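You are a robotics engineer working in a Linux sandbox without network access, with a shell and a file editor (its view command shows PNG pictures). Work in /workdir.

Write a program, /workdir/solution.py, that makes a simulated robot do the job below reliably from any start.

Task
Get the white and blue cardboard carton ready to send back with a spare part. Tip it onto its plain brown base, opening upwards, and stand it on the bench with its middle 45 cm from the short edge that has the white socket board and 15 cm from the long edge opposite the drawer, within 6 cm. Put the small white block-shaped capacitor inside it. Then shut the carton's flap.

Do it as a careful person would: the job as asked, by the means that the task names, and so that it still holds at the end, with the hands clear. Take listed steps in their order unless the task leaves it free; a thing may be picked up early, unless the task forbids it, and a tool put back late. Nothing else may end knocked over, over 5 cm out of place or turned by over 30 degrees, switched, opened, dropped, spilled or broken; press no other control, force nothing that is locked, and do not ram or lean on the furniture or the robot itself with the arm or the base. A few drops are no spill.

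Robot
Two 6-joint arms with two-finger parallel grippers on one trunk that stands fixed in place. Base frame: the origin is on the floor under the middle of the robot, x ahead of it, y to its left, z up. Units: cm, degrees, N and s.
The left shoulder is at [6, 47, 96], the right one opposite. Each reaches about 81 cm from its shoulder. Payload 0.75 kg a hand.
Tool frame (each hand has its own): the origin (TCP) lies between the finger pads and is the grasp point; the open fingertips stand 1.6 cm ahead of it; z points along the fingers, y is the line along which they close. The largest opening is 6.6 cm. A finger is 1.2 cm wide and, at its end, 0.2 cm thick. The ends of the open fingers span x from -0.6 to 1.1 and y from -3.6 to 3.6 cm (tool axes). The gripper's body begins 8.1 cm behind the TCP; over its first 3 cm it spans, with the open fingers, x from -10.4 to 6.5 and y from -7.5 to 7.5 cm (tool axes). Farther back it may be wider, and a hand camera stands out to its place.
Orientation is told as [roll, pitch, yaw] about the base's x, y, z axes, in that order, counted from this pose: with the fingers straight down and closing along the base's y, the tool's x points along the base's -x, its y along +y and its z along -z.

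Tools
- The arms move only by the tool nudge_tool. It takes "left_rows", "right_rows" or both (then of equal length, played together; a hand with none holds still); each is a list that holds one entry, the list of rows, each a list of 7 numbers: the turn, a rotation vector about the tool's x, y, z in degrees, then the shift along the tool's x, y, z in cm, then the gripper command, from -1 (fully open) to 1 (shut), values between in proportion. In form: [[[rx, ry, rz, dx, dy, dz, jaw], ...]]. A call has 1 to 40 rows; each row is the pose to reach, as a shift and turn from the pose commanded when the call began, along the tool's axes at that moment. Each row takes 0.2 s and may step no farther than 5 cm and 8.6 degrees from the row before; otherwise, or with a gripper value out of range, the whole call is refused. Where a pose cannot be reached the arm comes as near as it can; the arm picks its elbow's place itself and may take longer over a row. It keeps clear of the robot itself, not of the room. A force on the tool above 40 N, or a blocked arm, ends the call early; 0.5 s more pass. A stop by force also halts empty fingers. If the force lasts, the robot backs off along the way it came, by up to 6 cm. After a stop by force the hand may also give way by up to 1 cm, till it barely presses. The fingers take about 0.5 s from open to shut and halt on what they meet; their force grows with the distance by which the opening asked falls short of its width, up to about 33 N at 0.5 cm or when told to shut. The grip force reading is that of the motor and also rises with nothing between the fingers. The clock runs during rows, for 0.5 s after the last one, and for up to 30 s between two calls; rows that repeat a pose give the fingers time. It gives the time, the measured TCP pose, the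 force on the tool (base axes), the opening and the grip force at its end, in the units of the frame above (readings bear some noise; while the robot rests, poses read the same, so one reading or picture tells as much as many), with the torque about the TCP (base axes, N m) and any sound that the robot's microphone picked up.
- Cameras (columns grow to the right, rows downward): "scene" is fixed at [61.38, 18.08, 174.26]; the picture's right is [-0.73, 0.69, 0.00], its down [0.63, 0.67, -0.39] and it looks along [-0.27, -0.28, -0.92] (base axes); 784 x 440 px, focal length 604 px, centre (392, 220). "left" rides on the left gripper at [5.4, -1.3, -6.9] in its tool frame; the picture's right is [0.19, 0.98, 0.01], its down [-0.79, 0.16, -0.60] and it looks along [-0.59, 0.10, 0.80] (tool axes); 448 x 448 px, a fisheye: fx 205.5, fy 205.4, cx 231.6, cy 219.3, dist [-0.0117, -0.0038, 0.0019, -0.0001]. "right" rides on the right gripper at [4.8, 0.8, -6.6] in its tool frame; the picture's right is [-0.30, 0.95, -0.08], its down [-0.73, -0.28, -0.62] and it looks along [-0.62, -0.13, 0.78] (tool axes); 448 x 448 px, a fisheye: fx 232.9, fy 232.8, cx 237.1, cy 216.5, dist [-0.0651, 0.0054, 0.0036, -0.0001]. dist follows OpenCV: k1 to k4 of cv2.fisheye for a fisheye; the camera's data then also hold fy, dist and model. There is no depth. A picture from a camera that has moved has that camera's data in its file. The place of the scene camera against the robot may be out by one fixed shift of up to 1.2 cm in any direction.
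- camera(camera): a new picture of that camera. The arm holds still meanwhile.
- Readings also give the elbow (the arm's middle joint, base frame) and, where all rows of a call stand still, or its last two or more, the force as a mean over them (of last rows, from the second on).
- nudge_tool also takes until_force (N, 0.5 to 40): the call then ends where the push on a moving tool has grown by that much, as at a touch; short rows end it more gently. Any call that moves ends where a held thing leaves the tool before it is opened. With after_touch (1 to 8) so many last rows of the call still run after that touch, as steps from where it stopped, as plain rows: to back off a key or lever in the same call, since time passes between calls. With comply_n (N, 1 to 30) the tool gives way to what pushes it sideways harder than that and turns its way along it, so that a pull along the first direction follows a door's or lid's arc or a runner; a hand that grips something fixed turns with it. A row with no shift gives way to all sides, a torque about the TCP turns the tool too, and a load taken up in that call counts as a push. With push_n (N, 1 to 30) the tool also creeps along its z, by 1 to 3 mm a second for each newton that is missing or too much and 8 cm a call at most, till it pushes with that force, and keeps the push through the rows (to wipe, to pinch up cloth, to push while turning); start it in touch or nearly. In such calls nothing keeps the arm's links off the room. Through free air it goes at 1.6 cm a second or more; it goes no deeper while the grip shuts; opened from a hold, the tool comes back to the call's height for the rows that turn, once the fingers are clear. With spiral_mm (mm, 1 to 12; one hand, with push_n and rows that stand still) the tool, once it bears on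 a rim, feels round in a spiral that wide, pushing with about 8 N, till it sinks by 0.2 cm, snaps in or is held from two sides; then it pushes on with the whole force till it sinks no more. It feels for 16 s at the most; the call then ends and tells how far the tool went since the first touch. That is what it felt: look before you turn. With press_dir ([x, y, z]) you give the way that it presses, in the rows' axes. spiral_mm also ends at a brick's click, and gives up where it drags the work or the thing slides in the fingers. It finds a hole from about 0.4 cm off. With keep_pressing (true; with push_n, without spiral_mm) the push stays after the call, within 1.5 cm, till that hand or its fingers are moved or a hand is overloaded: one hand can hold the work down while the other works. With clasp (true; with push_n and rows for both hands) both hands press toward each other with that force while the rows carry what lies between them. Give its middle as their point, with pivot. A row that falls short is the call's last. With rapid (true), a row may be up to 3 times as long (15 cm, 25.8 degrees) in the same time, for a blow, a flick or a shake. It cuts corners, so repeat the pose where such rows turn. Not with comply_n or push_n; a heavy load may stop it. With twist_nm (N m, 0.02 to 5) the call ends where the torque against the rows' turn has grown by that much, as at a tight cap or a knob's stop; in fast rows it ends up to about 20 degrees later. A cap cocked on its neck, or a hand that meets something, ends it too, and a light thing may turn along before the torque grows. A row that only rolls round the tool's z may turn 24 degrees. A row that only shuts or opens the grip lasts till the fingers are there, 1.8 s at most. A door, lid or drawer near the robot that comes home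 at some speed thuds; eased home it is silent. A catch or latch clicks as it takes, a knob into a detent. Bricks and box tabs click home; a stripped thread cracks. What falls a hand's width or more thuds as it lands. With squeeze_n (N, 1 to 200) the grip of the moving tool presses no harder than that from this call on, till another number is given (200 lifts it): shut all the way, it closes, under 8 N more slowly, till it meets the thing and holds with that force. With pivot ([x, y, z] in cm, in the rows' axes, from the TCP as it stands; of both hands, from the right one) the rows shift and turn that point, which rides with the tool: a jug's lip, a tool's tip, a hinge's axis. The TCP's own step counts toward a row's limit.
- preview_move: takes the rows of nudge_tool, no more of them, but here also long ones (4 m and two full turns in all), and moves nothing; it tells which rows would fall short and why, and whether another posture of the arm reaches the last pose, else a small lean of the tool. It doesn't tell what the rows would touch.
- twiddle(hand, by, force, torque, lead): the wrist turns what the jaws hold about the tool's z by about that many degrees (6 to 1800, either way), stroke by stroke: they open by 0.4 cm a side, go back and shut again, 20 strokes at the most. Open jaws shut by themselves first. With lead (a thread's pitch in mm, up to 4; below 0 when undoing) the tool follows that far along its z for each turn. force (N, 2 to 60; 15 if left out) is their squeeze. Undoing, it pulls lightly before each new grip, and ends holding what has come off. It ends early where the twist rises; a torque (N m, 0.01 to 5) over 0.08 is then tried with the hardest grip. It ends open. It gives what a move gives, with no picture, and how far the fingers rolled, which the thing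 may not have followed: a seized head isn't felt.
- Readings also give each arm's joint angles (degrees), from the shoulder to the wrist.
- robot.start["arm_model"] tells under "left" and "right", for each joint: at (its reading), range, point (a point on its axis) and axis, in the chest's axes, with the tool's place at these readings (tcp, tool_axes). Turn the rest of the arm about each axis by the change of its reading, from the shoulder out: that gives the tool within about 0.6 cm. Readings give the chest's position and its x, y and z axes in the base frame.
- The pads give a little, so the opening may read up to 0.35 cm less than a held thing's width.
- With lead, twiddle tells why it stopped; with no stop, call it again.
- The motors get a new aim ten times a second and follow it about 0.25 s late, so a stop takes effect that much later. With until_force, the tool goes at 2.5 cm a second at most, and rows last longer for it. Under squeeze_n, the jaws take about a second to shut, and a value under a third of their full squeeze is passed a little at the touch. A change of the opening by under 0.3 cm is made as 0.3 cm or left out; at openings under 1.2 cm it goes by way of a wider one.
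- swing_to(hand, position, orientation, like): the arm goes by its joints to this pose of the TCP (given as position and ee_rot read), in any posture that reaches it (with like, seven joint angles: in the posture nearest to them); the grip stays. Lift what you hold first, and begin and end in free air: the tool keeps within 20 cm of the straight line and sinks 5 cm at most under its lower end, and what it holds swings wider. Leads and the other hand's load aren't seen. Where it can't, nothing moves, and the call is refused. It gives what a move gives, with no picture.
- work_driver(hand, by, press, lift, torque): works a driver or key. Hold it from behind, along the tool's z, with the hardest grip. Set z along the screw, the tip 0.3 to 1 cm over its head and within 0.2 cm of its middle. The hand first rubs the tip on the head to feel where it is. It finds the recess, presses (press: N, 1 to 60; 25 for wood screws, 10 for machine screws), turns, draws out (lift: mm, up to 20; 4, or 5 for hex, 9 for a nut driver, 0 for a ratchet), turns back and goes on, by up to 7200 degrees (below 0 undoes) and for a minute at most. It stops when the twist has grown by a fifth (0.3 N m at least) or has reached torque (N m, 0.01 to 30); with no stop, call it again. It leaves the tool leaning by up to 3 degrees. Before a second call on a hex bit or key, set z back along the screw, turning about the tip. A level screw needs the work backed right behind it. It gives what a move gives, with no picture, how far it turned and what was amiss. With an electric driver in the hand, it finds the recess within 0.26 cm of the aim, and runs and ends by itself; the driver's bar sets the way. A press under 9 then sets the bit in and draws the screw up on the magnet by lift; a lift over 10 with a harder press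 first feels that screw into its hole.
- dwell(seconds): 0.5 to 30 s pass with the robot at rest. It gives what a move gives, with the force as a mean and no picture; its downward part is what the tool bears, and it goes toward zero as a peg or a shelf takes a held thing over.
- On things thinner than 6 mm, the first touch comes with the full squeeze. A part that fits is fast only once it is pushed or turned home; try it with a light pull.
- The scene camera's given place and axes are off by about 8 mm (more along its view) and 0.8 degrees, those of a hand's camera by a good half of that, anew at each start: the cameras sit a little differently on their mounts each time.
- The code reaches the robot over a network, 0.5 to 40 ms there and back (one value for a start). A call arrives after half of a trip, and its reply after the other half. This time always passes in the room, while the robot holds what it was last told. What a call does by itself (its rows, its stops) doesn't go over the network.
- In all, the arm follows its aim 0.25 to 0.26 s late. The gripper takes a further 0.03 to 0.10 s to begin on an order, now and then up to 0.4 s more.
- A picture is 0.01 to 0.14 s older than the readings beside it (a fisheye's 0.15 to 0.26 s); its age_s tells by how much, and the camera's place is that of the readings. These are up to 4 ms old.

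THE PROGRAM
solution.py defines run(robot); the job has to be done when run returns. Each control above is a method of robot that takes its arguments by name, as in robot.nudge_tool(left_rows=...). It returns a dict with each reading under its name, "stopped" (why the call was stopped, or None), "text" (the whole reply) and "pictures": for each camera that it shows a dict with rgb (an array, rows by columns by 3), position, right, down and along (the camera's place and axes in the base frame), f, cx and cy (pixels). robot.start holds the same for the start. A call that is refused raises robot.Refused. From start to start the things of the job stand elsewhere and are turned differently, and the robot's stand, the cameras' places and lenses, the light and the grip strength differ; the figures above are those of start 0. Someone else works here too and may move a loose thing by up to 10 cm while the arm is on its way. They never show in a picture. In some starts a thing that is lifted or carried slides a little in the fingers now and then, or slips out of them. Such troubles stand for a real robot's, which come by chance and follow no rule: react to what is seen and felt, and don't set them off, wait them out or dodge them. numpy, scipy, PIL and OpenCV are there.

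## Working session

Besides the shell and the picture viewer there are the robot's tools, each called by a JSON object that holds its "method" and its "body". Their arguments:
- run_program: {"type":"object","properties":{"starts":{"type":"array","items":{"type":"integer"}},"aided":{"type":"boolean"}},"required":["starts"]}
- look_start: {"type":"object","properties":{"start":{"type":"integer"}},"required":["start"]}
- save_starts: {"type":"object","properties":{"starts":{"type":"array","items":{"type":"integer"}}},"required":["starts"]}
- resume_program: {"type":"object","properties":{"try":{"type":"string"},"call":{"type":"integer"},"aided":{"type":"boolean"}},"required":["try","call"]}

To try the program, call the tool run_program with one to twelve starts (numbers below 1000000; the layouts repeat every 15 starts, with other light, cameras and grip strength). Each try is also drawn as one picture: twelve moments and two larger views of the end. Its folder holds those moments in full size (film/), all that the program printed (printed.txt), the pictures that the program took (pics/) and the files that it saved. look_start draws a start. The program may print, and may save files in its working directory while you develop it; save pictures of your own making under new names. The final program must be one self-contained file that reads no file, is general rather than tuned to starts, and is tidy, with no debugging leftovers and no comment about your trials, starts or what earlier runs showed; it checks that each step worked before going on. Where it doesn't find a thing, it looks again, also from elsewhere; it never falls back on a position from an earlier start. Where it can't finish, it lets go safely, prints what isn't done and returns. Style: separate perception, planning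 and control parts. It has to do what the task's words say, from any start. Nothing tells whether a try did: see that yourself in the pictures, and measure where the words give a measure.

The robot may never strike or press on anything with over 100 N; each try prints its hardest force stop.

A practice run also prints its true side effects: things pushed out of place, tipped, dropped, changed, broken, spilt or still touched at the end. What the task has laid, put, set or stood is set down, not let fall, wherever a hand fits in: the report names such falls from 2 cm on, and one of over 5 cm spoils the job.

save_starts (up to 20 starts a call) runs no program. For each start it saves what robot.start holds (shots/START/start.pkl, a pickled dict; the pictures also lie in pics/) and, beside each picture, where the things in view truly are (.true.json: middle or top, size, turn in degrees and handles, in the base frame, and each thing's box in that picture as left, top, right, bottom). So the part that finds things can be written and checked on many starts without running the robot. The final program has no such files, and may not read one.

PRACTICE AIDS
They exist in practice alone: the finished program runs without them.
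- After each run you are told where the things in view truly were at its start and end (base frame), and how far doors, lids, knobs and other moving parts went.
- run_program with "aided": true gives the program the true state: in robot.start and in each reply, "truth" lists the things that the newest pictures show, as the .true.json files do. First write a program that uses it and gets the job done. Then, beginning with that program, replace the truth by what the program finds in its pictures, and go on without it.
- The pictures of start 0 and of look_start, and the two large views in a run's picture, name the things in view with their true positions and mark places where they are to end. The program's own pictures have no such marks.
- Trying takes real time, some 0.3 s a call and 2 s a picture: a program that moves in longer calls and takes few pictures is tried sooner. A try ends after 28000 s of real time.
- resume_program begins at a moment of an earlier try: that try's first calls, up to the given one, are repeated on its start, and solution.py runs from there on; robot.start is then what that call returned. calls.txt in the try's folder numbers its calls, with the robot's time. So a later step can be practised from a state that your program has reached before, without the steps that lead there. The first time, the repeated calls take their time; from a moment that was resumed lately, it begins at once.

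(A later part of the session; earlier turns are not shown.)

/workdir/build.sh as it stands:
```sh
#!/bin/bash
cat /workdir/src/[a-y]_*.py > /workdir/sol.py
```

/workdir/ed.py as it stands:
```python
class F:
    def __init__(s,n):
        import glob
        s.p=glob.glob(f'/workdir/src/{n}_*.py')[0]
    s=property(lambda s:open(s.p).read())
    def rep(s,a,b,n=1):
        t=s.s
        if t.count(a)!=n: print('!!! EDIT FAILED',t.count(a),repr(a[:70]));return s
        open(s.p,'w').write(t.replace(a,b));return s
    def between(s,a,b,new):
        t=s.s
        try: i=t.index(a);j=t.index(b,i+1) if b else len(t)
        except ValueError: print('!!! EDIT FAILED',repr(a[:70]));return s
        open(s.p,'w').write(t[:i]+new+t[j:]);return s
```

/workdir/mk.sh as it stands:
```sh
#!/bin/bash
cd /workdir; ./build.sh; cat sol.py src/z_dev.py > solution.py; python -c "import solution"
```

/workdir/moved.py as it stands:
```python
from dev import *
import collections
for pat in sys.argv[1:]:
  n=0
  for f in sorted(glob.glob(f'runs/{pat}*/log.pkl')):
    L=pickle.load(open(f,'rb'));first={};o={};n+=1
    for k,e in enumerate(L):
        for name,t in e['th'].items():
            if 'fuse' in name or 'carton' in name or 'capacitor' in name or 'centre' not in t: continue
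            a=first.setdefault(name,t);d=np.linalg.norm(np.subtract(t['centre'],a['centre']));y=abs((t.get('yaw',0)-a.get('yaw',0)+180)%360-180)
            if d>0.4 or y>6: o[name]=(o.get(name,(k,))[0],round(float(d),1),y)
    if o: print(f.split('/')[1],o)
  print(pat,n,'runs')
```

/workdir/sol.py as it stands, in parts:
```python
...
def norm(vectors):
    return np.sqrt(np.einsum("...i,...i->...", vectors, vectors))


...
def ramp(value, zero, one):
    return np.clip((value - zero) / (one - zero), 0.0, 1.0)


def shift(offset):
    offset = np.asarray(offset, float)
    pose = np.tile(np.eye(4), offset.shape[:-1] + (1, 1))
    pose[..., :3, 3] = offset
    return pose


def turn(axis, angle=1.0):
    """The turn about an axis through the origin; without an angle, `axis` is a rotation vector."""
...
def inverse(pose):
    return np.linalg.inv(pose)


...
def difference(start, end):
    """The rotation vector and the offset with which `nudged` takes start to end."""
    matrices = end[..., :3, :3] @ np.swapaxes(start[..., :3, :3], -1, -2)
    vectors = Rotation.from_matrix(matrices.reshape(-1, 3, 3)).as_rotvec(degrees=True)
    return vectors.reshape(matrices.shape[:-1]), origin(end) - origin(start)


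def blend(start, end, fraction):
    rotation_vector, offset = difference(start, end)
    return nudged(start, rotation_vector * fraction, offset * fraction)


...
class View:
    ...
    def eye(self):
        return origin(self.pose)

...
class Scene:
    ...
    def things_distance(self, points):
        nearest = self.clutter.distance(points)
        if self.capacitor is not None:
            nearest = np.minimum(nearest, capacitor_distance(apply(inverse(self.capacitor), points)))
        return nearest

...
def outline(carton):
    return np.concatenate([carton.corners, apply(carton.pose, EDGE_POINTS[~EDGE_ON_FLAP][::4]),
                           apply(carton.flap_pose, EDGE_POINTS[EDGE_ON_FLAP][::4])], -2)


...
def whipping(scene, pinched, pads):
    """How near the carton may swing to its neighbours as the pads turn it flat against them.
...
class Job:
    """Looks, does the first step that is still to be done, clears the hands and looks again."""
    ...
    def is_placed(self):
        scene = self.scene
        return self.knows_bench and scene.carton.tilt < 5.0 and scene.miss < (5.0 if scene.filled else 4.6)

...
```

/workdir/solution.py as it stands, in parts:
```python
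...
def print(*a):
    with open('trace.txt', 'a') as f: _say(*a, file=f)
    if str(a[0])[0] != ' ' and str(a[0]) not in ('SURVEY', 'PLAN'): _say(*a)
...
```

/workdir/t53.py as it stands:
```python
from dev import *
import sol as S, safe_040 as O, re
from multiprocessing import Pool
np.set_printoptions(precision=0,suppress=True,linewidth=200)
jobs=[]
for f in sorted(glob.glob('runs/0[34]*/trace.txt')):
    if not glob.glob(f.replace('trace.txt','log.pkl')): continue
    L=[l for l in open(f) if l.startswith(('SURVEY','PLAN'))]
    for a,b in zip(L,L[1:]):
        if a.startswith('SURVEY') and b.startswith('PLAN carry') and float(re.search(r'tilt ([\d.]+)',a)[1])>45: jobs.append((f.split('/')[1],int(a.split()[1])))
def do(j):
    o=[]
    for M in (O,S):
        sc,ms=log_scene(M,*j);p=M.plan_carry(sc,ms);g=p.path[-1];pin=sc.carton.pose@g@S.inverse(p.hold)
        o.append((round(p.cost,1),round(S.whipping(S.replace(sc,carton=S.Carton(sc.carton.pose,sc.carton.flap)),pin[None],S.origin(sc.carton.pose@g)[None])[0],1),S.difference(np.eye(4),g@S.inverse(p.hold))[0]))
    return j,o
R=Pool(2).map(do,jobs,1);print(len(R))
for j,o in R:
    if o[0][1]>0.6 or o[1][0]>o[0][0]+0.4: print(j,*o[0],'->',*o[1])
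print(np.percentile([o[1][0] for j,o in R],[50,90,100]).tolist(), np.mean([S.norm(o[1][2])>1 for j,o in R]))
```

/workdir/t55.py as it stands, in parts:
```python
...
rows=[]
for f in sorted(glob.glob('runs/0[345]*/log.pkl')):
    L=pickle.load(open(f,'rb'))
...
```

```bash
cd /workdir && python - <<'E'
from ed import F
F('e').between('def whipping(','def _plan_carry_with','''def whipping(scene, pinched, pads):
    """How near the carton may swing to its neighbours as the pads turn it flat against them. Where they heave it
    up, it also wobbles sideways; and as the flap lags behind, no part is counted on to rise over anything."""
    def closeness(poses):
        points = outline(replace(scene.carton, pose=poses))
        points[..., 2] = np.minimum(points[..., 2], outline(scene.carton)[:, 2])
        return ramp(scene.things_distance(points), 2.0, -2.0) ** 2

    rest = scene.carton.pose
    wobble = 3.0 + 0.35 * norm(difference(rest, pinched)[0][:, :2])
    swung = [closeness(shift(pads) @ turn(Z, side * wobble) @ shift(-pads) @ blend(rest, pinched, part))
             for side, part in product((-1, 1), (0.1, 1.0))]
    return 24 * np.maximum(np.max(swung, 0) - closeness(rest), 0.0).max(-1)


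''')
E
./build.sh; grep -n -A20 "^def whipping" sol.py | tail -8
python - <<'E'
s=open('t53.py').read().replace('safe_040','safe_050').replace('runs/0[34]*','runs/0[345]*').replace("S.difference(np.eye(4),g@S.inverse(p.hold))[0]))","'FE'[np.abs(g[:3,1]).argmax()],S.difference(np.eye(4),g@S.inverse(p.hold))[0].round().astype(int)))").replace("o[0][1]>0.6 or o[1][0]>o[0][0]+0.4","o[0][1]>1.5 or o[1][0]>o[0][0]+0.6")
open('t53.py','w').write(s)
E
timeout 570 python t53.py
```

```text
1479-
1480-
1481-def _plan_carry_with(scene, model, stands):
1482-    carton = scene.carton
1483-    grips, holds, cost = wall_grips()
1484-    entries = carton.pose @ entry_path(grips)
1485-    pinched = carton.pose @ grips @ inverse(holds)
1486-    jammed = carton.corners[:8, 2].min() - Carton(pinched, carton.flap).corners[:, :8, 2].min(-1)
83
('030_start231', 3) 2.3 1.9 E [-12   1  12] -> 2.7 1.9 E [0 0 0]
('030_start231', 11) 2.4 1.6 E [0 0 0] -> 2.4 1.6 E [0 0 0]
('030_start234', 3) 2.4 1.8 F [  0   0 -12] -> 3.3 0.4 F [0 0 0]
('030_start234', 9) 2.6 3.6 F [ 0 12  0] -> 3.1 0.6 F [0 0 0]
('032_start246', 3) 5.3 1.7 F [0 0 0] -> 5.3 1.7 F [0 0 0]
('032_start246', 15) 1.3 4.8 F [ 0 12  0] -> 2.3 0.1 F [ 0 12  0]
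('032_start249', 15) 3.4 5.1 F [  0   0 -12] -> 7.0 4.7 F [ 0 12  0]
('032_start253', 3) 3.7 6.8 E [  0   0 -12] -> 4.2 1.3 E [0 0 0]
('033_start246', 3) 5.3 1.7 F [0 0 0] -> 5.3 1.7 F [0 0 0]
('033_start251', 17) 2.2 1.5 F [ 0 12  0] -> 3.1 0.1 F [ 0 12  0]
('033_start252', 22) 5.6 11.6 F [  0 -12   0] -> 8.7 6.8 F [0 0 0]
('033_start252', 24) 4.3 3.8 E [-12   0   0] -> 6.8 3.8 E [-12   0   0]
('033_start252', 26) 4.4 3.8 E [-12   0   0] -> 6.8 3.8 E [-12   0   0]
('033_start264', 17) 2.1 1.9 F [ 0 12  0] -> 2.3 0.6 F [0 0 0]
('033_start266', 17) 2.2 1.4 F [ 0 12  0] -> 3.4 0.3 F [ 0 12  0]
('034_start275', 3) 1.7 0.7 E [-12   0   0] -> 2.4 0.7 E [-12   0   0]
('034_start276', 3) 3.5 2.6 E [-12   0   0] -> 5.0 2.6 E [-12   0   0]
('034_start281', 3) 3.9 1.8 F [ 0 12  0] -> 4.9 0.0 F [0 0 0]
('035_start283', 3) 4.1 10.8 F [ 0 12  0] -> 6.0 2.9 E [0 0 0]
('035_start301', 3) 2.5 1.2 F [ -1  12 -12] -> 3.7 1.2 F [ -1  12 -12]
('035_start305', 3) 3.0 1.2 E [-12   0   0] -> 3.7 1.0 E [-12   1  12]
('035_start306', 3) 6.5 1.7 F [0 0 0] -> 6.5 1.7 F [0 0 0]
('038_start313', 3) 3.4 2.0 E [  0   0 -12] -> 3.8 2.1 E [-12   0   0]
('038_start314', 3) 3.0 1.8 F [ -1  12 -12] -> 4.2 1.1 E [0 0 0]
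('039_start318', 9) 1.4 1.1 E [-12   0   0] -> 2.3 1.1 E [-12   0   0]
('039_start320', 4) 3.0 1.0 E [-12   0   0] -> 3.7 1.0 E [-12   0   0]
('039_start321', 4) 3.0 1.7 E [-12   0   0] -> 3.1 1.7 E [-12   0   0]
('042_start2022', 10) 3.1 1.9 E [0 0 0] -> 3.1 1.9 E [0 0 0]
('049_start231', 3) 2.3 1.8 E [-12   1  12] -> 2.6 1.8 E [0 0 0]
('049_start252', 9) 2.7 3.4 E [ 0  0 12] -> 2.9 1.1 F [0 0 0]
('049_start253', 3) 3.7 6.8 E [  0   0 -12] -> 4.2 1.3 E [0 0 0]
('049_start276', 3) 3.5 2.6 E [-12   0   0] -> 5.0 2.6 E [-12   0   0]
('049_start283', 3) 4.1 10.8 F [ 0 12  0] -> 6.0 2.9 E [0 0 0]
('049_start313', 3) 3.4 2.0 E [  0   0 -12] -> 3.8 2.1 E [-12   0   0]
('049_start321', 4) 3.0 1.7 E [-12   0   0] -> 3.1 1.7 E [-12   0   0]
('053_start3013', 3) 3.1 8.1 E [  0   0 -12] -> 5.2 1.5 E [-12   0   0]Traceback (most recent call last):
  File "/workdir/t53.py", line 20, in <module>
    print(np.percentile([o[1][0] for j,o in R],[50,90,100]).tolist(), np.mean([S.norm(o[1][2])>1 for j,o in R]))
                                                                               ~~~~~~^^^^^^^^^
  File "/workdir/sol.py", line 26, in norm
    return np.sqrt(np.einsum("...i,...i->...", vectors, vectors))
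                   ~~~~~~~~~^^^^^^^^^^^^^^^^^^^^^^^^^^^^^^^^^^^^
    return c_einsum(*operands, **kwargs)
ValueError: einstein sum subscripts string contains too many subscripts for operand 0
```

```bash
cd /workdir && cat >> src/z_extra.txt <<'E'
Job.MOST_STEPS = 6
Job.undone = lambda s: [] if s.is_placed() else ['not placed']
E
cp src/z_extra.txt z_extra.pinch; ./mk.sh
```

```text
(no output)
```

{"method": "run_program", "body": {"starts": [3013,2022,253,283,313,276,234,281,314,231,305,324], "aided": true}}

```text
start 3013: the program ran to its end; ended at 73 s after 50 calls; force stops 0; side effects: none; picture: runs/054_start3013/film.png
truly, at the start (base frame, cm): torch carton middle [38.4, -40.6, 81.2], turned 83.0 degrees; bench back strip top [39.3, -78.9, 76.1], turned 96.0 degrees; fan capacitor middle [25.6, -45.9, 77.0], turned -100.0 degrees; torch carton top [38.8, -37.3, 81.1], turned 83.0 degrees; carton flap middle [37.4, -49.4, 77.1], turned to 81.3 degrees (shut 0.0, open 150.0); plastic cup middle [38.7, -24.7, 80.7], turned 61.0 degrees; insulating tape middle [49.5, -42.4, 77.1], turned 89.0 degrees; spirit pad tin middle [48.3, -52.0, 77.1], turned 59.0 degrees
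truly, at the end (base frame, cm): torch carton middle [38.1, -59.6, 79.6], turned 48.0 degrees; bench back strip top [39.3, -78.9, 76.1], turned 96.0 degrees; fan capacitor middle [25.6, -45.9, 77.0], turned -100.0 degrees; torch carton top [38.1, -59.6, 76.3], turned 48.0 degrees; carton flap middle [35.2, -62.7, 88.5], turned to 83.0 degrees (shut 0.0, open 150.0)
truly, parts that move: carton flap turns from 0 (shut) to 150 (open) degrees: 81.3 at the start, 81.3 to 83 on the way, 83 at the end; iron mains switch turns from -12 (shut) to 12 (open) degrees: -12 at the start, -12 to -12 on the way, -12 at the end; top left small parts cabinet drawer slides from 0 (shut) to 125 (open) mm: 0 at the start, 0 to 0 on the way, 0 at the end
The carton stands packed and shut at its place.
real 126

start 2022: the program ran to its end; ended at 85 s after 54 calls; force stops 0; side effects: none; picture: runs/054_start2022/film.png
truly, at the start (base frame, cm): torch carton middle [47.7, 63.7, 82.4], turned 61.0 degrees; bench back strip top [77.0, 34.8, 76.4], turned 141.0 degrees; fan capacitor middle [42.6, 54.9, 77.3], turned -15.0 degrees; torch carton top [45.4, 66.0, 82.3], turned 61.0 degrees; carton flap middle [53.8, 56.9, 77.5], turned to 92.7 degrees (shut 0.0, open 150.0)
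truly, at the end (base frame, cm): torch carton middle [60.8, 48.5, 79.8], turned 82.0 degrees; bench back strip top [77.0, 34.8, 76.4], turned 141.0 degrees; fan capacitor middle [42.6, 54.9, 77.3], turned -15.0 degrees; torch carton top [60.8, 48.5, 76.5], turned 82.0 degrees; carton flap middle [60.1, 43.3, 88.8], turned to 93.0 degrees (shut 0.0, open 150.0)
truly, parts that move: carton flap turns from 0 (shut) to 150 (open) degrees: 92.7 at the start, 92.7 to 93 on the way, 93 at the end; iron mains switch turns from -12 (shut) to 12 (open) degrees: -12 at the start, -12 to -12 on the way, -12 at the end
The carton stands packed and shut at its place.
real 139

start 253: the program ran to its end; ended at 76 s after 50 calls; force stops 0; side effects: none; picture: runs/054_start253/film.png
truly, at the start (base frame, cm): torch carton middle [38.0, -38.6, 80.1], turned 86.0 degrees; bench back strip top [39.3, -79.0, 75.1], turned 96.0 degrees; fan capacitor middle [25.6, -46.0, 76.0], turned -101.0 degrees; torch carton top [38.2, -35.4, 80.1], turned 86.0 degrees; carton flap middle [37.4, -47.4, 76.6], turned to 75.6 degrees (shut 0.0, open 150.0); plastic cup middle [38.7, -24.7, 79.6], turned 61.0 degrees; insulating tape middle [49.5, -42.4, 76.0], turned 89.0 degrees; spirit pad tin middle [48.3, -52.0, 76.0], turned 59.0 degrees
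truly, at the end (base frame, cm): torch carton middle [38.7, -59.7, 78.5], turned 36.0 degrees; bench back strip top [39.3, -79.0, 75.1], turned 96.0 degrees; fan capacitor middle [25.6, -46.0, 76.0], turned -101.0 degrees; torch carton top [38.7, -59.7, 75.2], turned 36.0 degrees; carton flap middle [35.8, -61.8, 87.3], turned to 76.0 degrees (shut 0.0, open 150.0)
truly, parts that move: carton flap turns from 0 (shut) to 150 (open) degrees: 75.6 at the start, 75.6 to 76.1 on the way, 76 at the end; iron mains switch turns from -12 (shut) to 12 (open) degrees: -12 at the start, -12 to -12 on the way, -12 at the end
The carton stands packed and shut at its place.
real 126

start 283: the program ran to its end; ended at 104 s after 63 calls; force stops 0; side effects: none; picture: runs/054_start283/film.png
truly, at the start (base frame, cm): torch carton middle [37.2, -39.3, 80.1], turned 88.0 degrees; bench back strip top [39.3, -78.9, 75.0], turned 96.0 degrees; fan capacitor middle [25.6, -45.9, 75.9], turned -100.0 degrees; torch carton top [37.3, -36.1, 80.1], turned 88.0 degrees; carton flap middle [36.9, -48.3, 75.5], turned to 86.4 degrees (shut 0.0, open 150.0); plastic cup middle [38.7, -24.7, 79.6], turned 61.0 degrees
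truly, at the end (base frame, cm): torch carton middle [37.7, -59.5, 78.5], turned 37.0 degrees; bench back strip top [39.3, -78.9, 75.0], turned 96.0 degrees; fan capacitor middle [25.6, -45.9, 75.9], turned -100.0 degrees; torch carton top [37.7, -59.5, 75.2], turned 37.0 degrees; carton flap middle [33.8, -62.5, 87.4], turned to 89.6 degrees (shut 0.0, open 150.0)
truly, parts that move: carton flap turns from 0 (shut) to 150 (open) degrees: 86.4 at the start, 86.4 to 89.6 on the way, 89.6 at the end; iron mains switch turns from -12 (shut) to 12 (open) degrees: -12 at the start, -12 to -12 on the way, -12 at the end
Setback: the carton is not where it was seen.
The carton stands packed and shut at its place.
real 166

start 313: the program ran to its end; ended at 79 s after 52 calls; force stops 0; side effects: none; picture: runs/054_start313/film.png
truly, at the start (base frame, cm): torch carton middle [38.0, -38.6, 80.1], turned 86.0 degrees; bench back strip top [39.3, -79.0, 75.1], turned 96.0 degrees; fan capacitor middle [25.6, -46.0, 76.0], turned -101.0 degrees; torch carton top [38.2, -35.4, 80.1], turned 86.0 degrees; carton flap middle [37.4, -47.4, 76.6], turned to 75.6 degrees (shut 0.0, open 150.0); plastic cup middle [38.7, -24.7, 79.6], turned 61.0 degrees
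truly, at the end (base frame, cm): torch carton middle [38.8, -58.3, 78.5], turned 36.0 degrees; bench back strip top [39.3, -79.0, 75.1], turned 96.0 degrees; fan capacitor middle [25.6, -46.0, 76.0], turned -101.0 degrees; torch carton top [38.8, -58.3, 75.2], turned 36.0 degrees; carton flap middle [35.7, -60.6, 87.4], turned to 78.8 degrees (shut 0.0, open 150.0)
truly, parts that move: carton flap turns from 0 (shut) to 150 (open) degrees: 75.6 at the start, 75.6 to 78.9 on the way, 78.8 at the end; iron mains switch turns from -12 (shut) to 12 (open) degrees: -12 at the start, -12 to -12 on the way, -12 at the end
The carton stands packed and shut at its place.
real 120

start 276: the program ran to its end; ended at 80 s after 51 calls; force stops 0; side effects: none; picture: runs/054_start276/film.png
truly, at the start (base frame, cm): torch carton middle [49.6, 62.0, 82.2], turned 58.0 degrees; bench back strip top [77.9, 34.6, 76.2], turned 141.0 degrees; fan capacitor middle [44.3, 54.6, 77.1], turned 178.0 degrees; carton flap middle [56.5, 56.4, 78.4], turned to 78.4 degrees (shut 0.0, open 150.0)
truly, at the end (base frame, cm): torch carton middle [60.7, 50.2, 79.7], turned 79.0 degrees; bench back strip top [77.9, 34.6, 76.2], turned 141.0 degrees; fan capacitor middle [44.0, 54.3, 77.1], turned 178.0 degrees; torch carton top [60.7, 50.2, 76.4], turned 79.0 degrees; carton flap middle [59.9, 46.1, 88.6], turned to 81.9 degrees (shut 0.0, open 150.0)
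truly, parts that move: carton flap turns from 0 (shut) to 150 (open) degrees: 78.4 at the start, 78.4 to 81.9 on the way, 81.9 at the end; iron mains switch turns from -12 (shut) to 12 (open) degrees: -12 at the start, -12 to -12 on the way, -12 at the end
The carton stands packed and shut at its place.
real 132

start 234: the program ran to its end; ended at 98 s after 58 calls; force stops 0; side effects: none; picture: runs/054_start234/film.png
truly, at the start (base frame, cm): torch carton middle [56.7, -2.3, 80.0], turned 123.0 degrees; bench back strip top [82.5, -31.4, 75.0], turned 136.0 degrees; fan capacitor middle [42.0, -5.6, 75.9], turned -169.0 degrees; torch carton top [55.0, 0.4, 80.0], turned 123.0 degrees; carton flap middle [61.6, -9.8, 75.6], turned to 85.6 degrees (shut 0.0, open 150.0); plastic cup middle [46.8, 10.2, 79.5], turned 118.0 degrees
truly, at the end (base frame, cm): torch carton middle [65.9, -16.6, 78.4], turned 136.0 degrees; bench back strip top [82.5, -31.4, 75.0], turned 136.0 degrees; fan capacitor middle [42.0, -5.6, 75.9], turned -169.0 degrees; torch carton top [65.9, -16.6, 75.2], turned 136.0 degrees; carton flap middle [69.3, -19.9, 87.4], turned to 87.0 degrees (shut 0.0, open 150.0)
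truly, parts that move: carton flap turns from 0 (shut) to 150 (open) degrees: 85.6 at the start, 85.6 to 87 on the way, 87 at the end
The carton stands packed and shut at its place.
real 145

start 281: the program ran to its end; ended at 103 s after 60 calls; force stops 0; side effects: none; picture: runs/054_start281/film.png
truly, at the start (base frame, cm): torch carton middle [53.1, 0.3, 82.2], turned 54.0 degrees; bench back strip top [82.0, -29.9, 76.2], turned 138.0 degrees; fan capacitor middle [48.5, -5.9, 77.1], turned -103.0 degrees; torch carton top [50.5, 2.4, 82.2], turned 54.0 degrees; carton flap middle [59.6, -5.9, 78.0], turned to 84.0 degrees (shut 0.0, open 150.0); plastic cup middle [43.1, 7.9, 80.7], turned 145.0 degrees
truly, at the end (base frame, cm): torch carton middle [65.0, -16.0, 79.6], turned 135.0 degrees; bench back strip top [82.0, -29.9, 76.2], turned 138.0 degrees; fan capacitor middle [48.5, -6.0, 77.1], turned -103.0 degrees; torch carton top [65.0, -16.0, 76.3], turned 135.0 degrees; carton flap middle [68.2, -19.2, 88.6], turned to 85.4 degrees (shut 0.0, open 150.0)
truly, parts that move: carton flap turns from 0 (shut) to 150 (open) degrees: 84 at the start, 84 to 85.4 on the way, 85.4 at the end; iron mains switch turns from -12 (shut) to 12 (open) degrees: -12 at the start, -12 to -12 on the way, -12 at the end
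The carton stands packed and shut at its place.
real 167

start 314: the program ran to its end; ended at 108 s after 62 calls; force stops 0; side effects: none; picture: runs/054_start314/film.png
truly, at the start (base frame, cm): torch carton middle [53.2, -7.8, 81.8], turned 120.0 degrees; bench back strip top [76.8, -39.5, 76.8], turned 130.0 degrees; fan capacitor middle [35.9, -6.4, 77.7], turned -74.0 degrees; torch carton top [51.5, -5.0, 81.8], turned 120.0 degrees; carton flap middle [57.7, -15.6, 76.9], turned to 90.1 degrees (shut 0.0, open 150.0)
truly, at the end (base frame, cm): torch carton middle [63.4, -20.5, 80.2], turned 130.0 degrees; bench back strip top [76.8, -39.5, 76.8], turned 130.0 degrees; fan capacitor middle [35.9, -6.4, 77.7], turned -74.0 degrees; torch carton top [63.4, -20.5, 76.9], turned 130.0 degrees; carton flap middle [66.6, -24.3, 89.1], turned to 90.4 degrees (shut 0.0, open 150.0)
truly, parts that move: carton flap turns from 0 (shut) to 150 (open) degrees: 90.1 at the start, 90.1 to 93.3 on the way, 90.4 at the end; iron mains switch turns from -12 (shut) to 12 (open) degrees: -12 at the start, -12 to -12 on the way, -12 at the end
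The carton stands packed and shut at its place.
real 157

start 231: the program ran to its end; ended at 95 s after 57 calls; force stops 0; side effects: none; picture: runs/054_start231/film.png
truly, at the start (base frame, cm): torch carton middle [45.9, -6.9, 82.5], turned 71.0 degrees; bench back strip top [46.3, -49.2, 76.6], turned 96.0 degrees; fan capacitor middle [36.6, -11.4, 77.5], turned 132.0 degrees; torch carton top [45.5, -3.7, 82.1], turned 71.0 degrees; carton flap middle [46.7, -16.3, 79.4], turned to 83.5 degrees (shut 0.0, open 150.0); plastic cup middle [45.5, 8.4, 81.1], turned 127.0 degrees
truly, at the end (base frame, cm): torch carton middle [46.4, -28.5, 80.0], turned 96.0 degrees; bench back strip top [46.3, -49.2, 76.6], turned 96.0 degrees; fan capacitor middle [36.6, -11.5, 77.5], turned 132.0 degrees; torch carton top [46.4, -28.5, 76.8], turned 96.0 degrees; carton flap middle [46.8, -32.8, 88.9], turned to 83.6 degrees (shut 0.0, open 150.0)
truly, parts that move: carton flap turns from 0 (shut) to 150 (open) degrees: 83.5 at the start, 83.5 to 83.8 on the way, 83.6 at the end; iron mains switch turns from -12 (shut) to 12 (open) degrees: -12 at the start, -12 to -12 on the way, -12 at the end
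The carton stands packed and shut at its place.
real 158

start 305: the program ran to its end; ended at 83 s after 50 calls; force stops 0; side effects: none; picture: runs/054_start305/film.png
truly, at the start (base frame, cm): torch carton middle [52.5, -3.7, 81.6], turned 140.0 degrees; bench back strip top [80.5, -36.0, 76.2], turned 134.0 degrees; fan capacitor middle [45.8, -15.4, 77.1], turned -31.0 degrees; torch carton top [50.0, -1.6, 81.2], turned 140.0 degrees; carton flap middle [59.5, -9.6, 79.0], turned to 76.2 degrees (shut 0.0, open 150.0); plastic cup middle [46.3, 9.3, 80.7], turned 143.0 degrees
truly, at the end (base frame, cm): torch carton middle [64.2, -20.7, 79.6], turned 134.0 degrees; bench back strip top [80.5, -36.0, 76.2], turned 134.0 degrees; fan capacitor middle [45.8, -15.4, 77.1], turned -31.0 degrees; torch carton top [64.2, -20.7, 76.4], turned 134.0 degrees; carton flap middle [67.7, -24.4, 88.6], turned to 91.7 degrees (shut 0.0, open 150.0)
truly, parts that move: carton flap turns from 0 (shut) to 150 (open) degrees: 76.2 at the start, 76.2 to 91.7 on the way, 91.7 at the end; iron mains switch turns from -12 (shut) to 12 (open) degrees: -12 at the start, -12 to -12 on the way, -12 at the end
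The carton stands packed and shut at its place.
real 144

start 324: the program ran to its end; ended at 97 s after 55 calls; force stops 0; side effects: none; picture: runs/054_start324/film.png
truly, at the start (base frame, cm): torch carton middle [56.2, -3.1, 80.1], turned 133.0 degrees; bench back strip top [82.5, -31.4, 75.1], turned 136.0 degrees; fan capacitor middle [42.0, -5.6, 76.0], turned -169.0 degrees; torch carton top [53.9, -0.7, 80.1], turned 133.0 degrees; carton flap middle [62.3, -9.6, 76.1], turned to 81.0 degrees (shut 0.0, open 150.0); plastic cup middle [46.8, 10.2, 79.6], turned 118.0 degrees
truly, at the end (base frame, cm): torch carton middle [65.7, -16.5, 78.5], turned 136.0 degrees; bench back strip top [82.5, -31.4, 75.1], turned 136.0 degrees; fan capacitor middle [42.0, -5.6, 76.0], turned -169.0 degrees; torch carton top [65.7, -16.5, 75.2], turned 136.0 degrees; carton flap middle [68.8, -19.5, 87.4], turned to 82.8 degrees (shut 0.0, open 150.0)
truly, parts that move: carton flap turns from 0 (shut) to 150 (open) degrees: 81 at the start, 81 to 82.9 on the way, 82.8 at the end; iron mains switch turns from -12 (shut) to 12 (open) degrees: -12 at the start, -12 to -12 on the way, -12 at the end
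The carton stands packed and shut at its place.
real 146
```

```bash
cd /workdir && python moved.py 054; sed -i 's#runs/0\[345\]\*/log.pkl#runs/'"'"'+sys.argv[1]+'"'"'*/log.pkl#' t55.py; python t55.py 054
```

```text
054_start3013 {'insulating tape': (12, 0.7, 3.0)}
054 12 runs
054_231 1 E slant [ 0. -0.  1.] turned [-0. -0.  1.] [10.0, 0.0, -0.1, 0.0]
054_234 1 F slant [ 0. -0. -0.] turned [0. 0. 0.] [1.4, 0.0, 1.9, 0.0]
054_253 1 E slant [ 0.  0. -0.] turned [1. 0. 0.] [1.3, 0.0, 0.8, 0.0]
054_276 1 E slant [-13.   0.  -1.] turned [-11.  -2.   0.] [4.4, 0.0, 0.2, 0.0]
054_3013 1 E slant [-12.   0.  -0.] turned [-11.   2.  -0.] [0.4, 0.1, 0.5, 0.7]
054_305 1 E slant [-12.   0.  12.] turned [-11.  -5.  11.] [15.0, 0.0, 1.2, 0.1]
054_313 1 E slant [-12.   0.  -0.] turned [-12.  -0.  -0.] [1.3, 0.0, 0.8, 0.1]
054_314 1 F slant [  0.  -0. -12.] turned [ -0.   0. -12.] [13.8, 0.0, 0.5, 0.0]
054_324 1 F slant [  0.   0. -12.] turned [ -0.   0. -11.] [0.7, 0.0, 2.0, 0.0]
12 12
slant error [1. 1. 2.] left [1. 1. 1.]
turn error [[0. 0. 0.]
 [1. 3. 1.]
 [1. 5. 1.]]
```

```bash
cd /workdir && ./build.sh && cp sol.py solution.py && cp sol.py safe_055.py && awk 'length>120' solution.py | wc -l && wc -l solution.py && python -c "import solution; print(solution.run)" && grep -n "truth\|open(\|pickle\|imwrite" solution.py; tail -60 solution.py
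```

```text
0
2231 solution.py
<function run at 0x7f38c314d4e0>
        arm.settle(above)
        arm.touch(down, 0.8)
        arm.ease_off()
        self.put_back = lambda: self.give_up_capacitor(arm, down)
        arm.grip(0.0, arm.GENTLE_SQUEEZE)
        load, scene.capacitor = inverse(down) @ scene.capacitor, None
        arm.glide([plan_lift(scene, arm.model, arm.pose)], arm.SLOW)
        self.expect_load(arm)
        return arm, load

    def confirm_capacitor(self, arm):
        """Makes sure that the capacitor lies under the hand. Glare can hide it, so a look from aside may follow."""
        scene, here = self.scene, arm.pose
        if self.eyes.check_capacitor(scene, arm):
            return
        if not self.eyes.check_capacitor(scene, self.hover_over(origin(scene.capacitor), 20.0, 20.0, arm)):
            scene.rule_out_capacitor()
            raise Setback("the capacitor is not where it was seen")
        self.travel(arm, backed(here, 5.0))

    @staticmethod
    def expect_load(arm):
        if not arm.is_loaded:
            raise Setback("the capacitor is not in the hand")

    def give_up_capacitor(self, arm, down):
        """Lays the capacitor back where it was taken, if the hand still has it."""
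        if arm.is_loaded:
            self.travel(arm, raised(down, 4.0), loaded=True)
            arm.touch(down, 1.0)
        arm.grip(arm.opening + 2.0)

    def lay_in(self, arm, load):
        scene = self.scene
        path = affordable(plan_drop(scene, arm.model, load, arm.opening), "reach into the carton").path
        self.travel(arm, scene.carton.pose @ path[0], loaded=True)
        self.close_in(arm, path[:2])
        self.expect_load(arm)
        arm.touch(scene.carton.pose @ path[2], 0.5)
        self.put_back = None
        arm.grip(arm.opening + RELEASE)
        arm.glide(scene.carton.pose @ path[1::-1], arm.SLOW)
        scene.filled = (self.eyes.check_filling(scene, arm)
                        or self.eyes.check_filling(scene, self.hover_over(scene.focus, 28.0, 5.0)))

    def shut_flap(self):
        scene = self.scene
        arm, plan = self.approach_carton(lambda: plan_sweep(scene, self.models, 0.0), "shut the flap", 0.0)
        self.close_in(arm, plan.path[1:2])
        path = scene.carton.pose @ plan.path
        arm.glide(path[2:-2], arm.SLOW)
        scene.carton = replace(scene.carton, flap=0.0)
        arm.touch(path[-2], 2.0, force=6.0)
        arm.glide(path[-1:])
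        self.eyes.check_carton(scene, self.hover_over(scene.carton.centre, 25.0, 45.0, arm))


def run(robot):
    undone = Job(robot).do()
    print("Not done: " + "; ".join(undone) + "." if undone else "The carton stands packed and shut at its place.")
```

{"method": "run_program", "body": {"starts": [4000,4001,4002,4003,4004,4005,4006,4007,4008,4009,4010,4011]}}

```text
start 4000: the program ran to its end; ended at 244 s after 148 calls; force stops 0; side effects: none; picture: runs/055_start4000/film.png
truly, at the start (base frame, cm): torch carton middle [41.9, 7.1, 79.2], turned 95.0 degrees; bench back strip top [43.6, -41.4, 75.8], turned 95.0 degrees; fan capacitor middle [31.2, -6.6, 76.7], turned -115.0 degrees; torch carton top [41.9, 7.1, 75.9], turned 95.0 degrees; carton flap middle [42.3, 3.0, 88.1], turned to 81.7 degrees (shut 0.0, open 150.0); plastic cup middle [44.4, 17.5, 80.3], turned 139.0 degrees
truly, at the end (base frame, cm): torch carton middle [40.2, -19.7, 79.2], turned 95.0 degrees; bench back strip top [43.6, -41.4, 75.8], turned 95.0 degrees; carton flap middle [40.2, -19.3, 82.7], turned to -0.0 degrees (shut 0.0, open 150.0)
truly, parts that move: carton flap turns from 0 (shut) to 150 (open) degrees: 81.7 at the start, -0 to 113.6 on the way, -0 at the end; iron mains switch turns from -12 (shut) to 12 (open) degrees: -12 at the start, -12 to -12 on the way, -12 at the end
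The carton stands packed and shut at its place.

start 4001: the program ran to its end; ended at 365 s after 207 calls; force stops 0; side effects: fan capacitor was let fall 4 cm into its place; picture: runs/055_start4001/film.png
truly, at the start (base frame, cm): torch carton middle [53.6, 0.0, 82.5], turned 45.0 degrees; bench back strip top [82.0, -29.9, 76.4], turned 138.0 degrees; fan capacitor middle [48.5, -5.9, 77.3], turned -103.0 degrees; torch carton top [51.4, 2.5, 82.4], turned 45.0 degrees; carton flap middle [59.0, -7.1, 77.6], turned to 89.8 degrees (shut 0.0, open 150.0); plastic cup middle [43.1, 7.9, 80.9], turned 145.0 degrees
truly, at the end (base frame, cm): torch carton middle [67.1, -16.6, 79.9], turned 138.0 degrees; bench back strip top [82.0, -29.9, 76.4], turned 138.0 degrees; torch carton top [67.1, -16.6, 76.6], turned 138.0 degrees; carton flap middle [66.8, -16.4, 83.3], turned to -0.0 degrees (shut 0.0, open 150.0)
truly, parts that move: carton flap turns from 0 (shut) to 150 (open) degrees: 89.8 at the start, -0 to 113.5 on the way, -0 at the end; iron mains switch turns from -12 (shut) to 12 (open) degrees: -12 at the start, -12 to -12 on the way, -12 at the end
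Setback: the capacitor is not where it was seen.
The carton stands packed and shut at its place.

start 4002: the program ran to its end; ended at 245 s after 148 calls; force stops 0; side effects: none; picture: runs/055_start4002/film.png
truly, at the start (base frame, cm): torch carton middle [51.0, -2.2, 82.7], turned 7.0 degrees; bench back strip top [50.4, -43.1, 76.8], turned 96.0 degrees; fan capacitor middle [40.3, -4.5, 77.7], turned -62.0 degrees; torch carton top [50.9, 1.1, 82.7], turned 7.0 degrees; carton flap middle [50.8, -11.2, 77.9], turned to 89.6 degrees (shut 0.0, open 150.0); plastic cup middle [51.9, 13.3, 81.3], turned 45.0 degrees
truly, at the end (base frame, cm): torch carton middle [48.2, -20.8, 80.2], turned 97.0 degrees; bench back strip top [50.4, -43.1, 76.8], turned 96.0 degrees; fan capacitor middle [47.0, -21.7, 77.8], turned -84.0 degrees; torch carton top [48.2, -20.8, 76.9], turned 97.0 degrees; carton flap middle [48.1, -20.3, 83.7], turned to -0.0 degrees (shut 0.0, open 150.0)
truly, parts that move: carton flap turns from 0 (shut) to 150 (open) degrees: 89.6 at the start, -0 to 110.3 on the way, -0 at the end; iron mains switch turns from -12 (shut) to 12 (open) degrees: -12 at the start, -12 to -12 on the way, -12 at the end
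The carton stands packed and shut at its place.

start 4003: the program ran to its end; ended at 241 s after 149 calls; force stops 0; side effects: none; picture: runs/055_start4003/film.png
truly, at the start (base frame, cm): torch carton middle [42.9, 65.7, 81.4], turned 135.0 degrees; bench back strip top [73.2, 38.5, 76.3], turned 141.0 degrees; fan capacitor middle [40.2, 52.1, 77.2], turned -55.0 degrees; carton flap middle [49.2, 59.6, 78.0], turned to 73.4 degrees (shut 0.0, open 150.0)
truly, at the end (base frame, cm): torch carton middle [57.4, 52.5, 79.8], turned 81.0 degrees; bench back strip top [73.2, 38.5, 76.3], turned 141.0 degrees; torch carton top [57.4, 52.5, 76.5], turned 81.0 degrees; carton flap middle [57.5, 52.9, 83.2], turned to -0.0 degrees (shut 0.0, open 150.0)
truly, parts that move: carton flap turns from 0 (shut) to 150 (open) degrees: 73.4 at the start, -0 to 110.2 on the way, -0 at the end; iron mains switch turns from -12 (shut) to 12 (open) degrees: -12 at the start, -12 to -12 on the way, -12 at the end
The carton stands packed and shut at its place.

start 4004: the program ran to its end; ended at 296 s after 167 calls; force stops 0; side effects: none; picture: runs/055_start4004/film.png
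truly, at the start (base frame, cm): torch carton middle [52.6, -7.4, 80.4], turned 123.0 degrees; bench back strip top [76.8, -39.6, 75.4], turned 130.0 degrees; fan capacitor middle [35.8, -6.4, 76.3], turned -74.0 degrees; torch carton top [50.8, -4.6, 80.4], turned 123.0 degrees; carton flap middle [57.6, -14.9, 75.5], turned to 90.3 degrees (shut 0.0, open 150.0); plastic cup middle [47.9, 7.0, 79.9], turned 88.0 degrees
truly, at the end (base frame, cm): torch carton middle [63.4, -22.3, 78.8], turned 101.0 degrees; bench back strip top [76.8, -39.6, 75.4], turned 130.0 degrees; fan capacitor middle [64.8, -23.2, 76.5], turned -118.0 degrees; torch carton top [63.4, -22.3, 75.6], turned 101.0 degrees; carton flap middle [63.3, -21.9, 82.3], turned to -0.0 degrees (shut 0.0, open 150.0)
truly, parts that move: carton flap turns from 0 (shut) to 150 (open) degrees: 90.3 at the start, -0 to 116.6 on the way, -0 at the end; iron mains switch turns from -12 (shut) to 12 (open) degrees: -12 at the start, -12 to -12 on the way, -12 at the end
Setback: the capacitor is not where it was seen.
The carton stands packed and shut at its place.

start 4005: the program ran to its end; ended at 264 s after 148 calls; force stops 0; side effects: none; picture: runs/055_start4005/film.png
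truly, at the start (base frame, cm): torch carton middle [45.8, 5.2, 78.9], turned 141.0 degrees; bench back strip top [81.7, -27.5, 75.5], turned 141.0 degrees; fan capacitor middle [48.7, -10.7, 76.4], turned 112.0 degrees; torch carton top [45.8, 5.2, 75.6], turned 141.0 degrees; carton flap middle [48.4, 3.1, 87.6], turned to 73.4 degrees (shut 0.0, open 150.0); plastic cup middle [36.9, 12.2, 80.0], turned 176.0 degrees
truly, at the end (base frame, cm): torch carton middle [64.2, -14.3, 78.9], turned 142.0 degrees; bench back strip top [81.7, -27.5, 75.5], turned 141.0 degrees; carton flap middle [63.9, -14.0, 82.4], turned to -0.0 degrees (shut 0.0, open 150.0)
truly, parts that move: carton flap turns from 0 (shut) to 150 (open) degrees: 73.4 at the start, -0 to 113.3 on the way, -0 at the end; iron mains switch turns from -12 (shut) to 12 (open) degrees: -12 at the start, -12 to -12 on the way, -12 at the end
The carton stands packed and shut at its place.

start 4006: the program ran to its end; ended at 244 s after 150 calls; force stops 0; side effects: none; picture: runs/055_start4006/film.png
truly, at the start (base frame, cm): torch carton middle [39.1, -40.2, 80.6], turned 80.0 degrees; bench back strip top [39.4, -78.4, 75.6], turned 95.0 degrees; fan capacitor middle [25.2, -38.1, 76.5], turned -47.0 degrees; torch carton top [39.7, -37.0, 80.6], turned 80.0 degrees; carton flap middle [37.6, -49.0, 76.3], turned to 84.3 degrees (shut 0.0, open 150.0); plastic cup middle [40.3, -24.1, 80.1], turned 131.0 degrees; insulating tape middle [51.4, -44.7, 76.5], turned 108.0 degrees; spirit pad tin middle [51.4, -55.2, 76.5], turned 86.0 degrees
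truly, at the end (base frame, cm): torch carton middle [38.7, -57.8, 79.0], turned 36.0 degrees; bench back strip top [39.4, -78.4, 75.6], turned 95.0 degrees; carton flap middle [39.1, -57.6, 82.4], turned to -0.0 degrees (shut 0.0, open 150.0)
truly, parts that move: carton flap turns from 0 (shut) to 150 (open) degrees: 84.3 at the start, -0 to 117.1 on the way, -0 at the end; iron mains switch turns from -12 (shut) to 12 (open) degrees: -12 at the start, -12 to -12 on the way, -12 at the end; top left small parts cabinet drawer slides from 0 (shut) to 125 (open) mm: 0 at the start, 0 to 0 on the way, 0 at the end
Setback: the capacitor is not where it was seen.
The carton stands packed and shut at its place.

start 4007: the program ran to its end; ended at 239 s after 138 calls; force stops 0; side effects: none; picture: runs/055_start4007/film.png
truly, at the start (base frame, cm): torch carton middle [47.4, 4.4, 79.0], turned 135.0 degrees; bench back strip top [80.0, -31.6, 75.5], turned 135.0 degrees; fan capacitor middle [42.2, -7.0, 76.4], turned -131.0 degrees; torch carton top [47.4, 4.4, 75.7], turned 135.0 degrees; carton flap middle [50.3, 1.5, 87.9], turned to 81.7 degrees (shut 0.0, open 150.0); plastic cup middle [42.7, 15.2, 80.1], turned 164.0 degrees
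truly, at the end (base frame, cm): torch carton middle [64.2, -16.4, 79.0], turned 135.0 degrees; bench back strip top [80.0, -31.6, 75.5], turned 135.0 degrees; fan capacitor middle [65.3, -16.0, 76.6], turned -38.0 degrees; carton flap middle [63.9, -16.1, 82.4], turned to -0.0 degrees (shut 0.0, open 150.0)
truly, parts that move: carton flap turns from 0 (shut) to 150 (open) degrees: 81.7 at the start, -0 to 116.6 on the way, -0 at the end; iron mains switch turns from -12 (shut) to 12 (open) degrees: -12 at the start, -12 to -12 on the way, -12 at the end
The carton stands packed and shut at its place.

start 4008: the program ran to its end; ended at 257 s after 139 calls; force stops 0; side effects: none; picture: runs/055_start4008/film.png
truly, at the start (base frame, cm): torch carton middle [54.3, -3.3, 80.4], turned 118.0 degrees; bench back strip top [81.4, -34.5, 75.0], turned 136.0 degrees; fan capacitor middle [50.2, -14.9, 75.9], turned 18.0 degrees; torch carton top [52.8, -0.5, 80.0], turned 118.0 degrees; carton flap middle [58.7, -11.5, 77.6], turned to 78.9 degrees (shut 0.0, open 150.0); plastic cup middle [48.2, 8.4, 79.5], turned 79.0 degrees
truly, at the end (base frame, cm): torch carton middle [65.2, -19.6, 78.4], turned 138.0 degrees; bench back strip top [81.4, -34.5, 75.0], turned 136.0 degrees; fan capacitor middle [66.4, -20.7, 76.1], turned 142.0 degrees; torch carton top [65.2, -19.6, 75.2], turned 138.0 degrees; carton flap middle [64.9, -19.3, 81.9], turned to -0.0 degrees (shut 0.0, open 150.0)
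truly, parts that move: carton flap turns from 0 (shut) to 150 (open) degrees: 78.9 at the start, -0 to 113.6 on the way, -0 at the end; iron mains switch turns from -12 (shut) to 12 (open) degrees: -12 at the start, -12 to -12 on the way, -12 at the end
The carton stands packed and shut at its place.

start 4009: the program ran to its end; ended at 292 s after 167 calls; force stops 0; side effects: none; picture: runs/055_start4009/film.png
truly, at the start (base frame, cm): torch carton middle [46.3, 9.8, 78.8], turned 91.0 degrees; bench back strip top [44.9, -38.9, 75.4], turned 91.0 degrees; fan capacitor middle [36.6, 3.6, 76.3], turned 108.0 degrees; torch carton top [46.3, 9.8, 75.5], turned 91.0 degrees; carton flap middle [46.4, 4.4, 87.7], turned to 94.1 degrees (shut 0.0, open 150.0); plastic cup middle [50.0, 19.6, 79.9], turned 89.0 degrees
truly, at the end (base frame, cm): torch carton middle [44.1, -15.0, 78.8], turned 106.0 degrees; bench back strip top [44.9, -38.9, 75.4], turned 91.0 degrees; carton flap middle [44.0, -14.6, 82.3], turned to -0.0 degrees (shut 0.0, open 150.0)
truly, parts that move: carton flap turns from 0 (shut) to 150 (open) degrees: 94.1 at the start, -0 to 112.5 on the way, -0 at the end; iron mains switch turns from -12 (shut) to 12 (open) degrees: -12 at the start, -12 to -12 on the way, -12 at the end
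Setback: the carton is not where it was seen.
The carton stands packed and shut at its place.

start 4010: the program ran to its end; ended at 264 s after 150 calls; force stops 0; side effects: none; picture: runs/055_start4010/film.png
truly, at the start (base frame, cm): torch carton middle [53.5, -5.0, 81.5], turned -142.0 degrees; bench back strip top [80.5, -36.0, 75.6], turned 134.0 degrees; fan capacitor middle [45.8, -15.4, 76.5], turned -31.0 degrees; carton flap middle [59.9, -11.2, 77.5], turned to 81.1 degrees (shut 0.0, open 150.0); plastic cup middle [46.3, 9.3, 80.2], turned 143.0 degrees
truly, at the end (base frame, cm): torch carton middle [64.3, -17.7, 79.1], turned 135.0 degrees; bench back strip top [80.5, -36.0, 75.6], turned 134.0 degrees; fan capacitor middle [65.6, -18.5, 76.7], turned 136.0 degrees; torch carton top [64.3, -17.7, 75.8], turned 135.0 degrees; carton flap middle [64.0, -17.4, 82.5], turned to -0.0 degrees (shut 0.0, open 150.0)
truly, parts that move: carton flap turns from 0 (shut) to 150 (open) degrees: 81.1 at the start, -0 to 113.1 on the way, -0 at the end; iron mains switch turns from -12 (shut) to 12 (open) degrees: -12 at the start, -12 to -12 on the way, -12 at the end
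The carton stands packed and shut at its place.

start 4011: the program ran to its end; ended at 267 s after 142 calls; force stops 0; side effects: none; picture: runs/055_start4011/film.png
truly, at the start (base frame, cm): torch carton middle [50.9, 3.9, 81.7], turned 53.0 degrees; bench back strip top [80.6, -25.5, 75.8], turned 141.0 degrees; fan capacitor middle [47.2, -5.6, 76.6], turned 178.0 degrees; torch carton top [48.4, 6.1, 81.6], turned 53.0 degrees; carton flap middle [57.2, -2.2, 78.0], turned to 77.6 degrees (shut 0.0, open 150.0); plastic cup middle [39.4, 14.6, 80.3], turned 172.0 degrees
truly, at the end (base frame, cm): torch carton middle [62.4, -12.6, 79.2], turned 139.0 degrees; bench back strip top [80.6, -25.5, 75.8], turned 141.0 degrees; torch carton top [62.4, -12.6, 75.9], turned 139.0 degrees; carton flap middle [62.1, -12.3, 82.6], turned to -0.0 degrees (shut 0.0, open 150.0)
truly, parts that move: carton flap turns from 0 (shut) to 150 (open) degrees: 77.6 at the start, -0 to 114.3 on the way, -0 at the end; iron mains switch turns from -12 (shut) to 12 (open) degrees: -12 at the start, -12 to -12 on the way, -12 at the end
The carton stands packed and shut at its place.
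```

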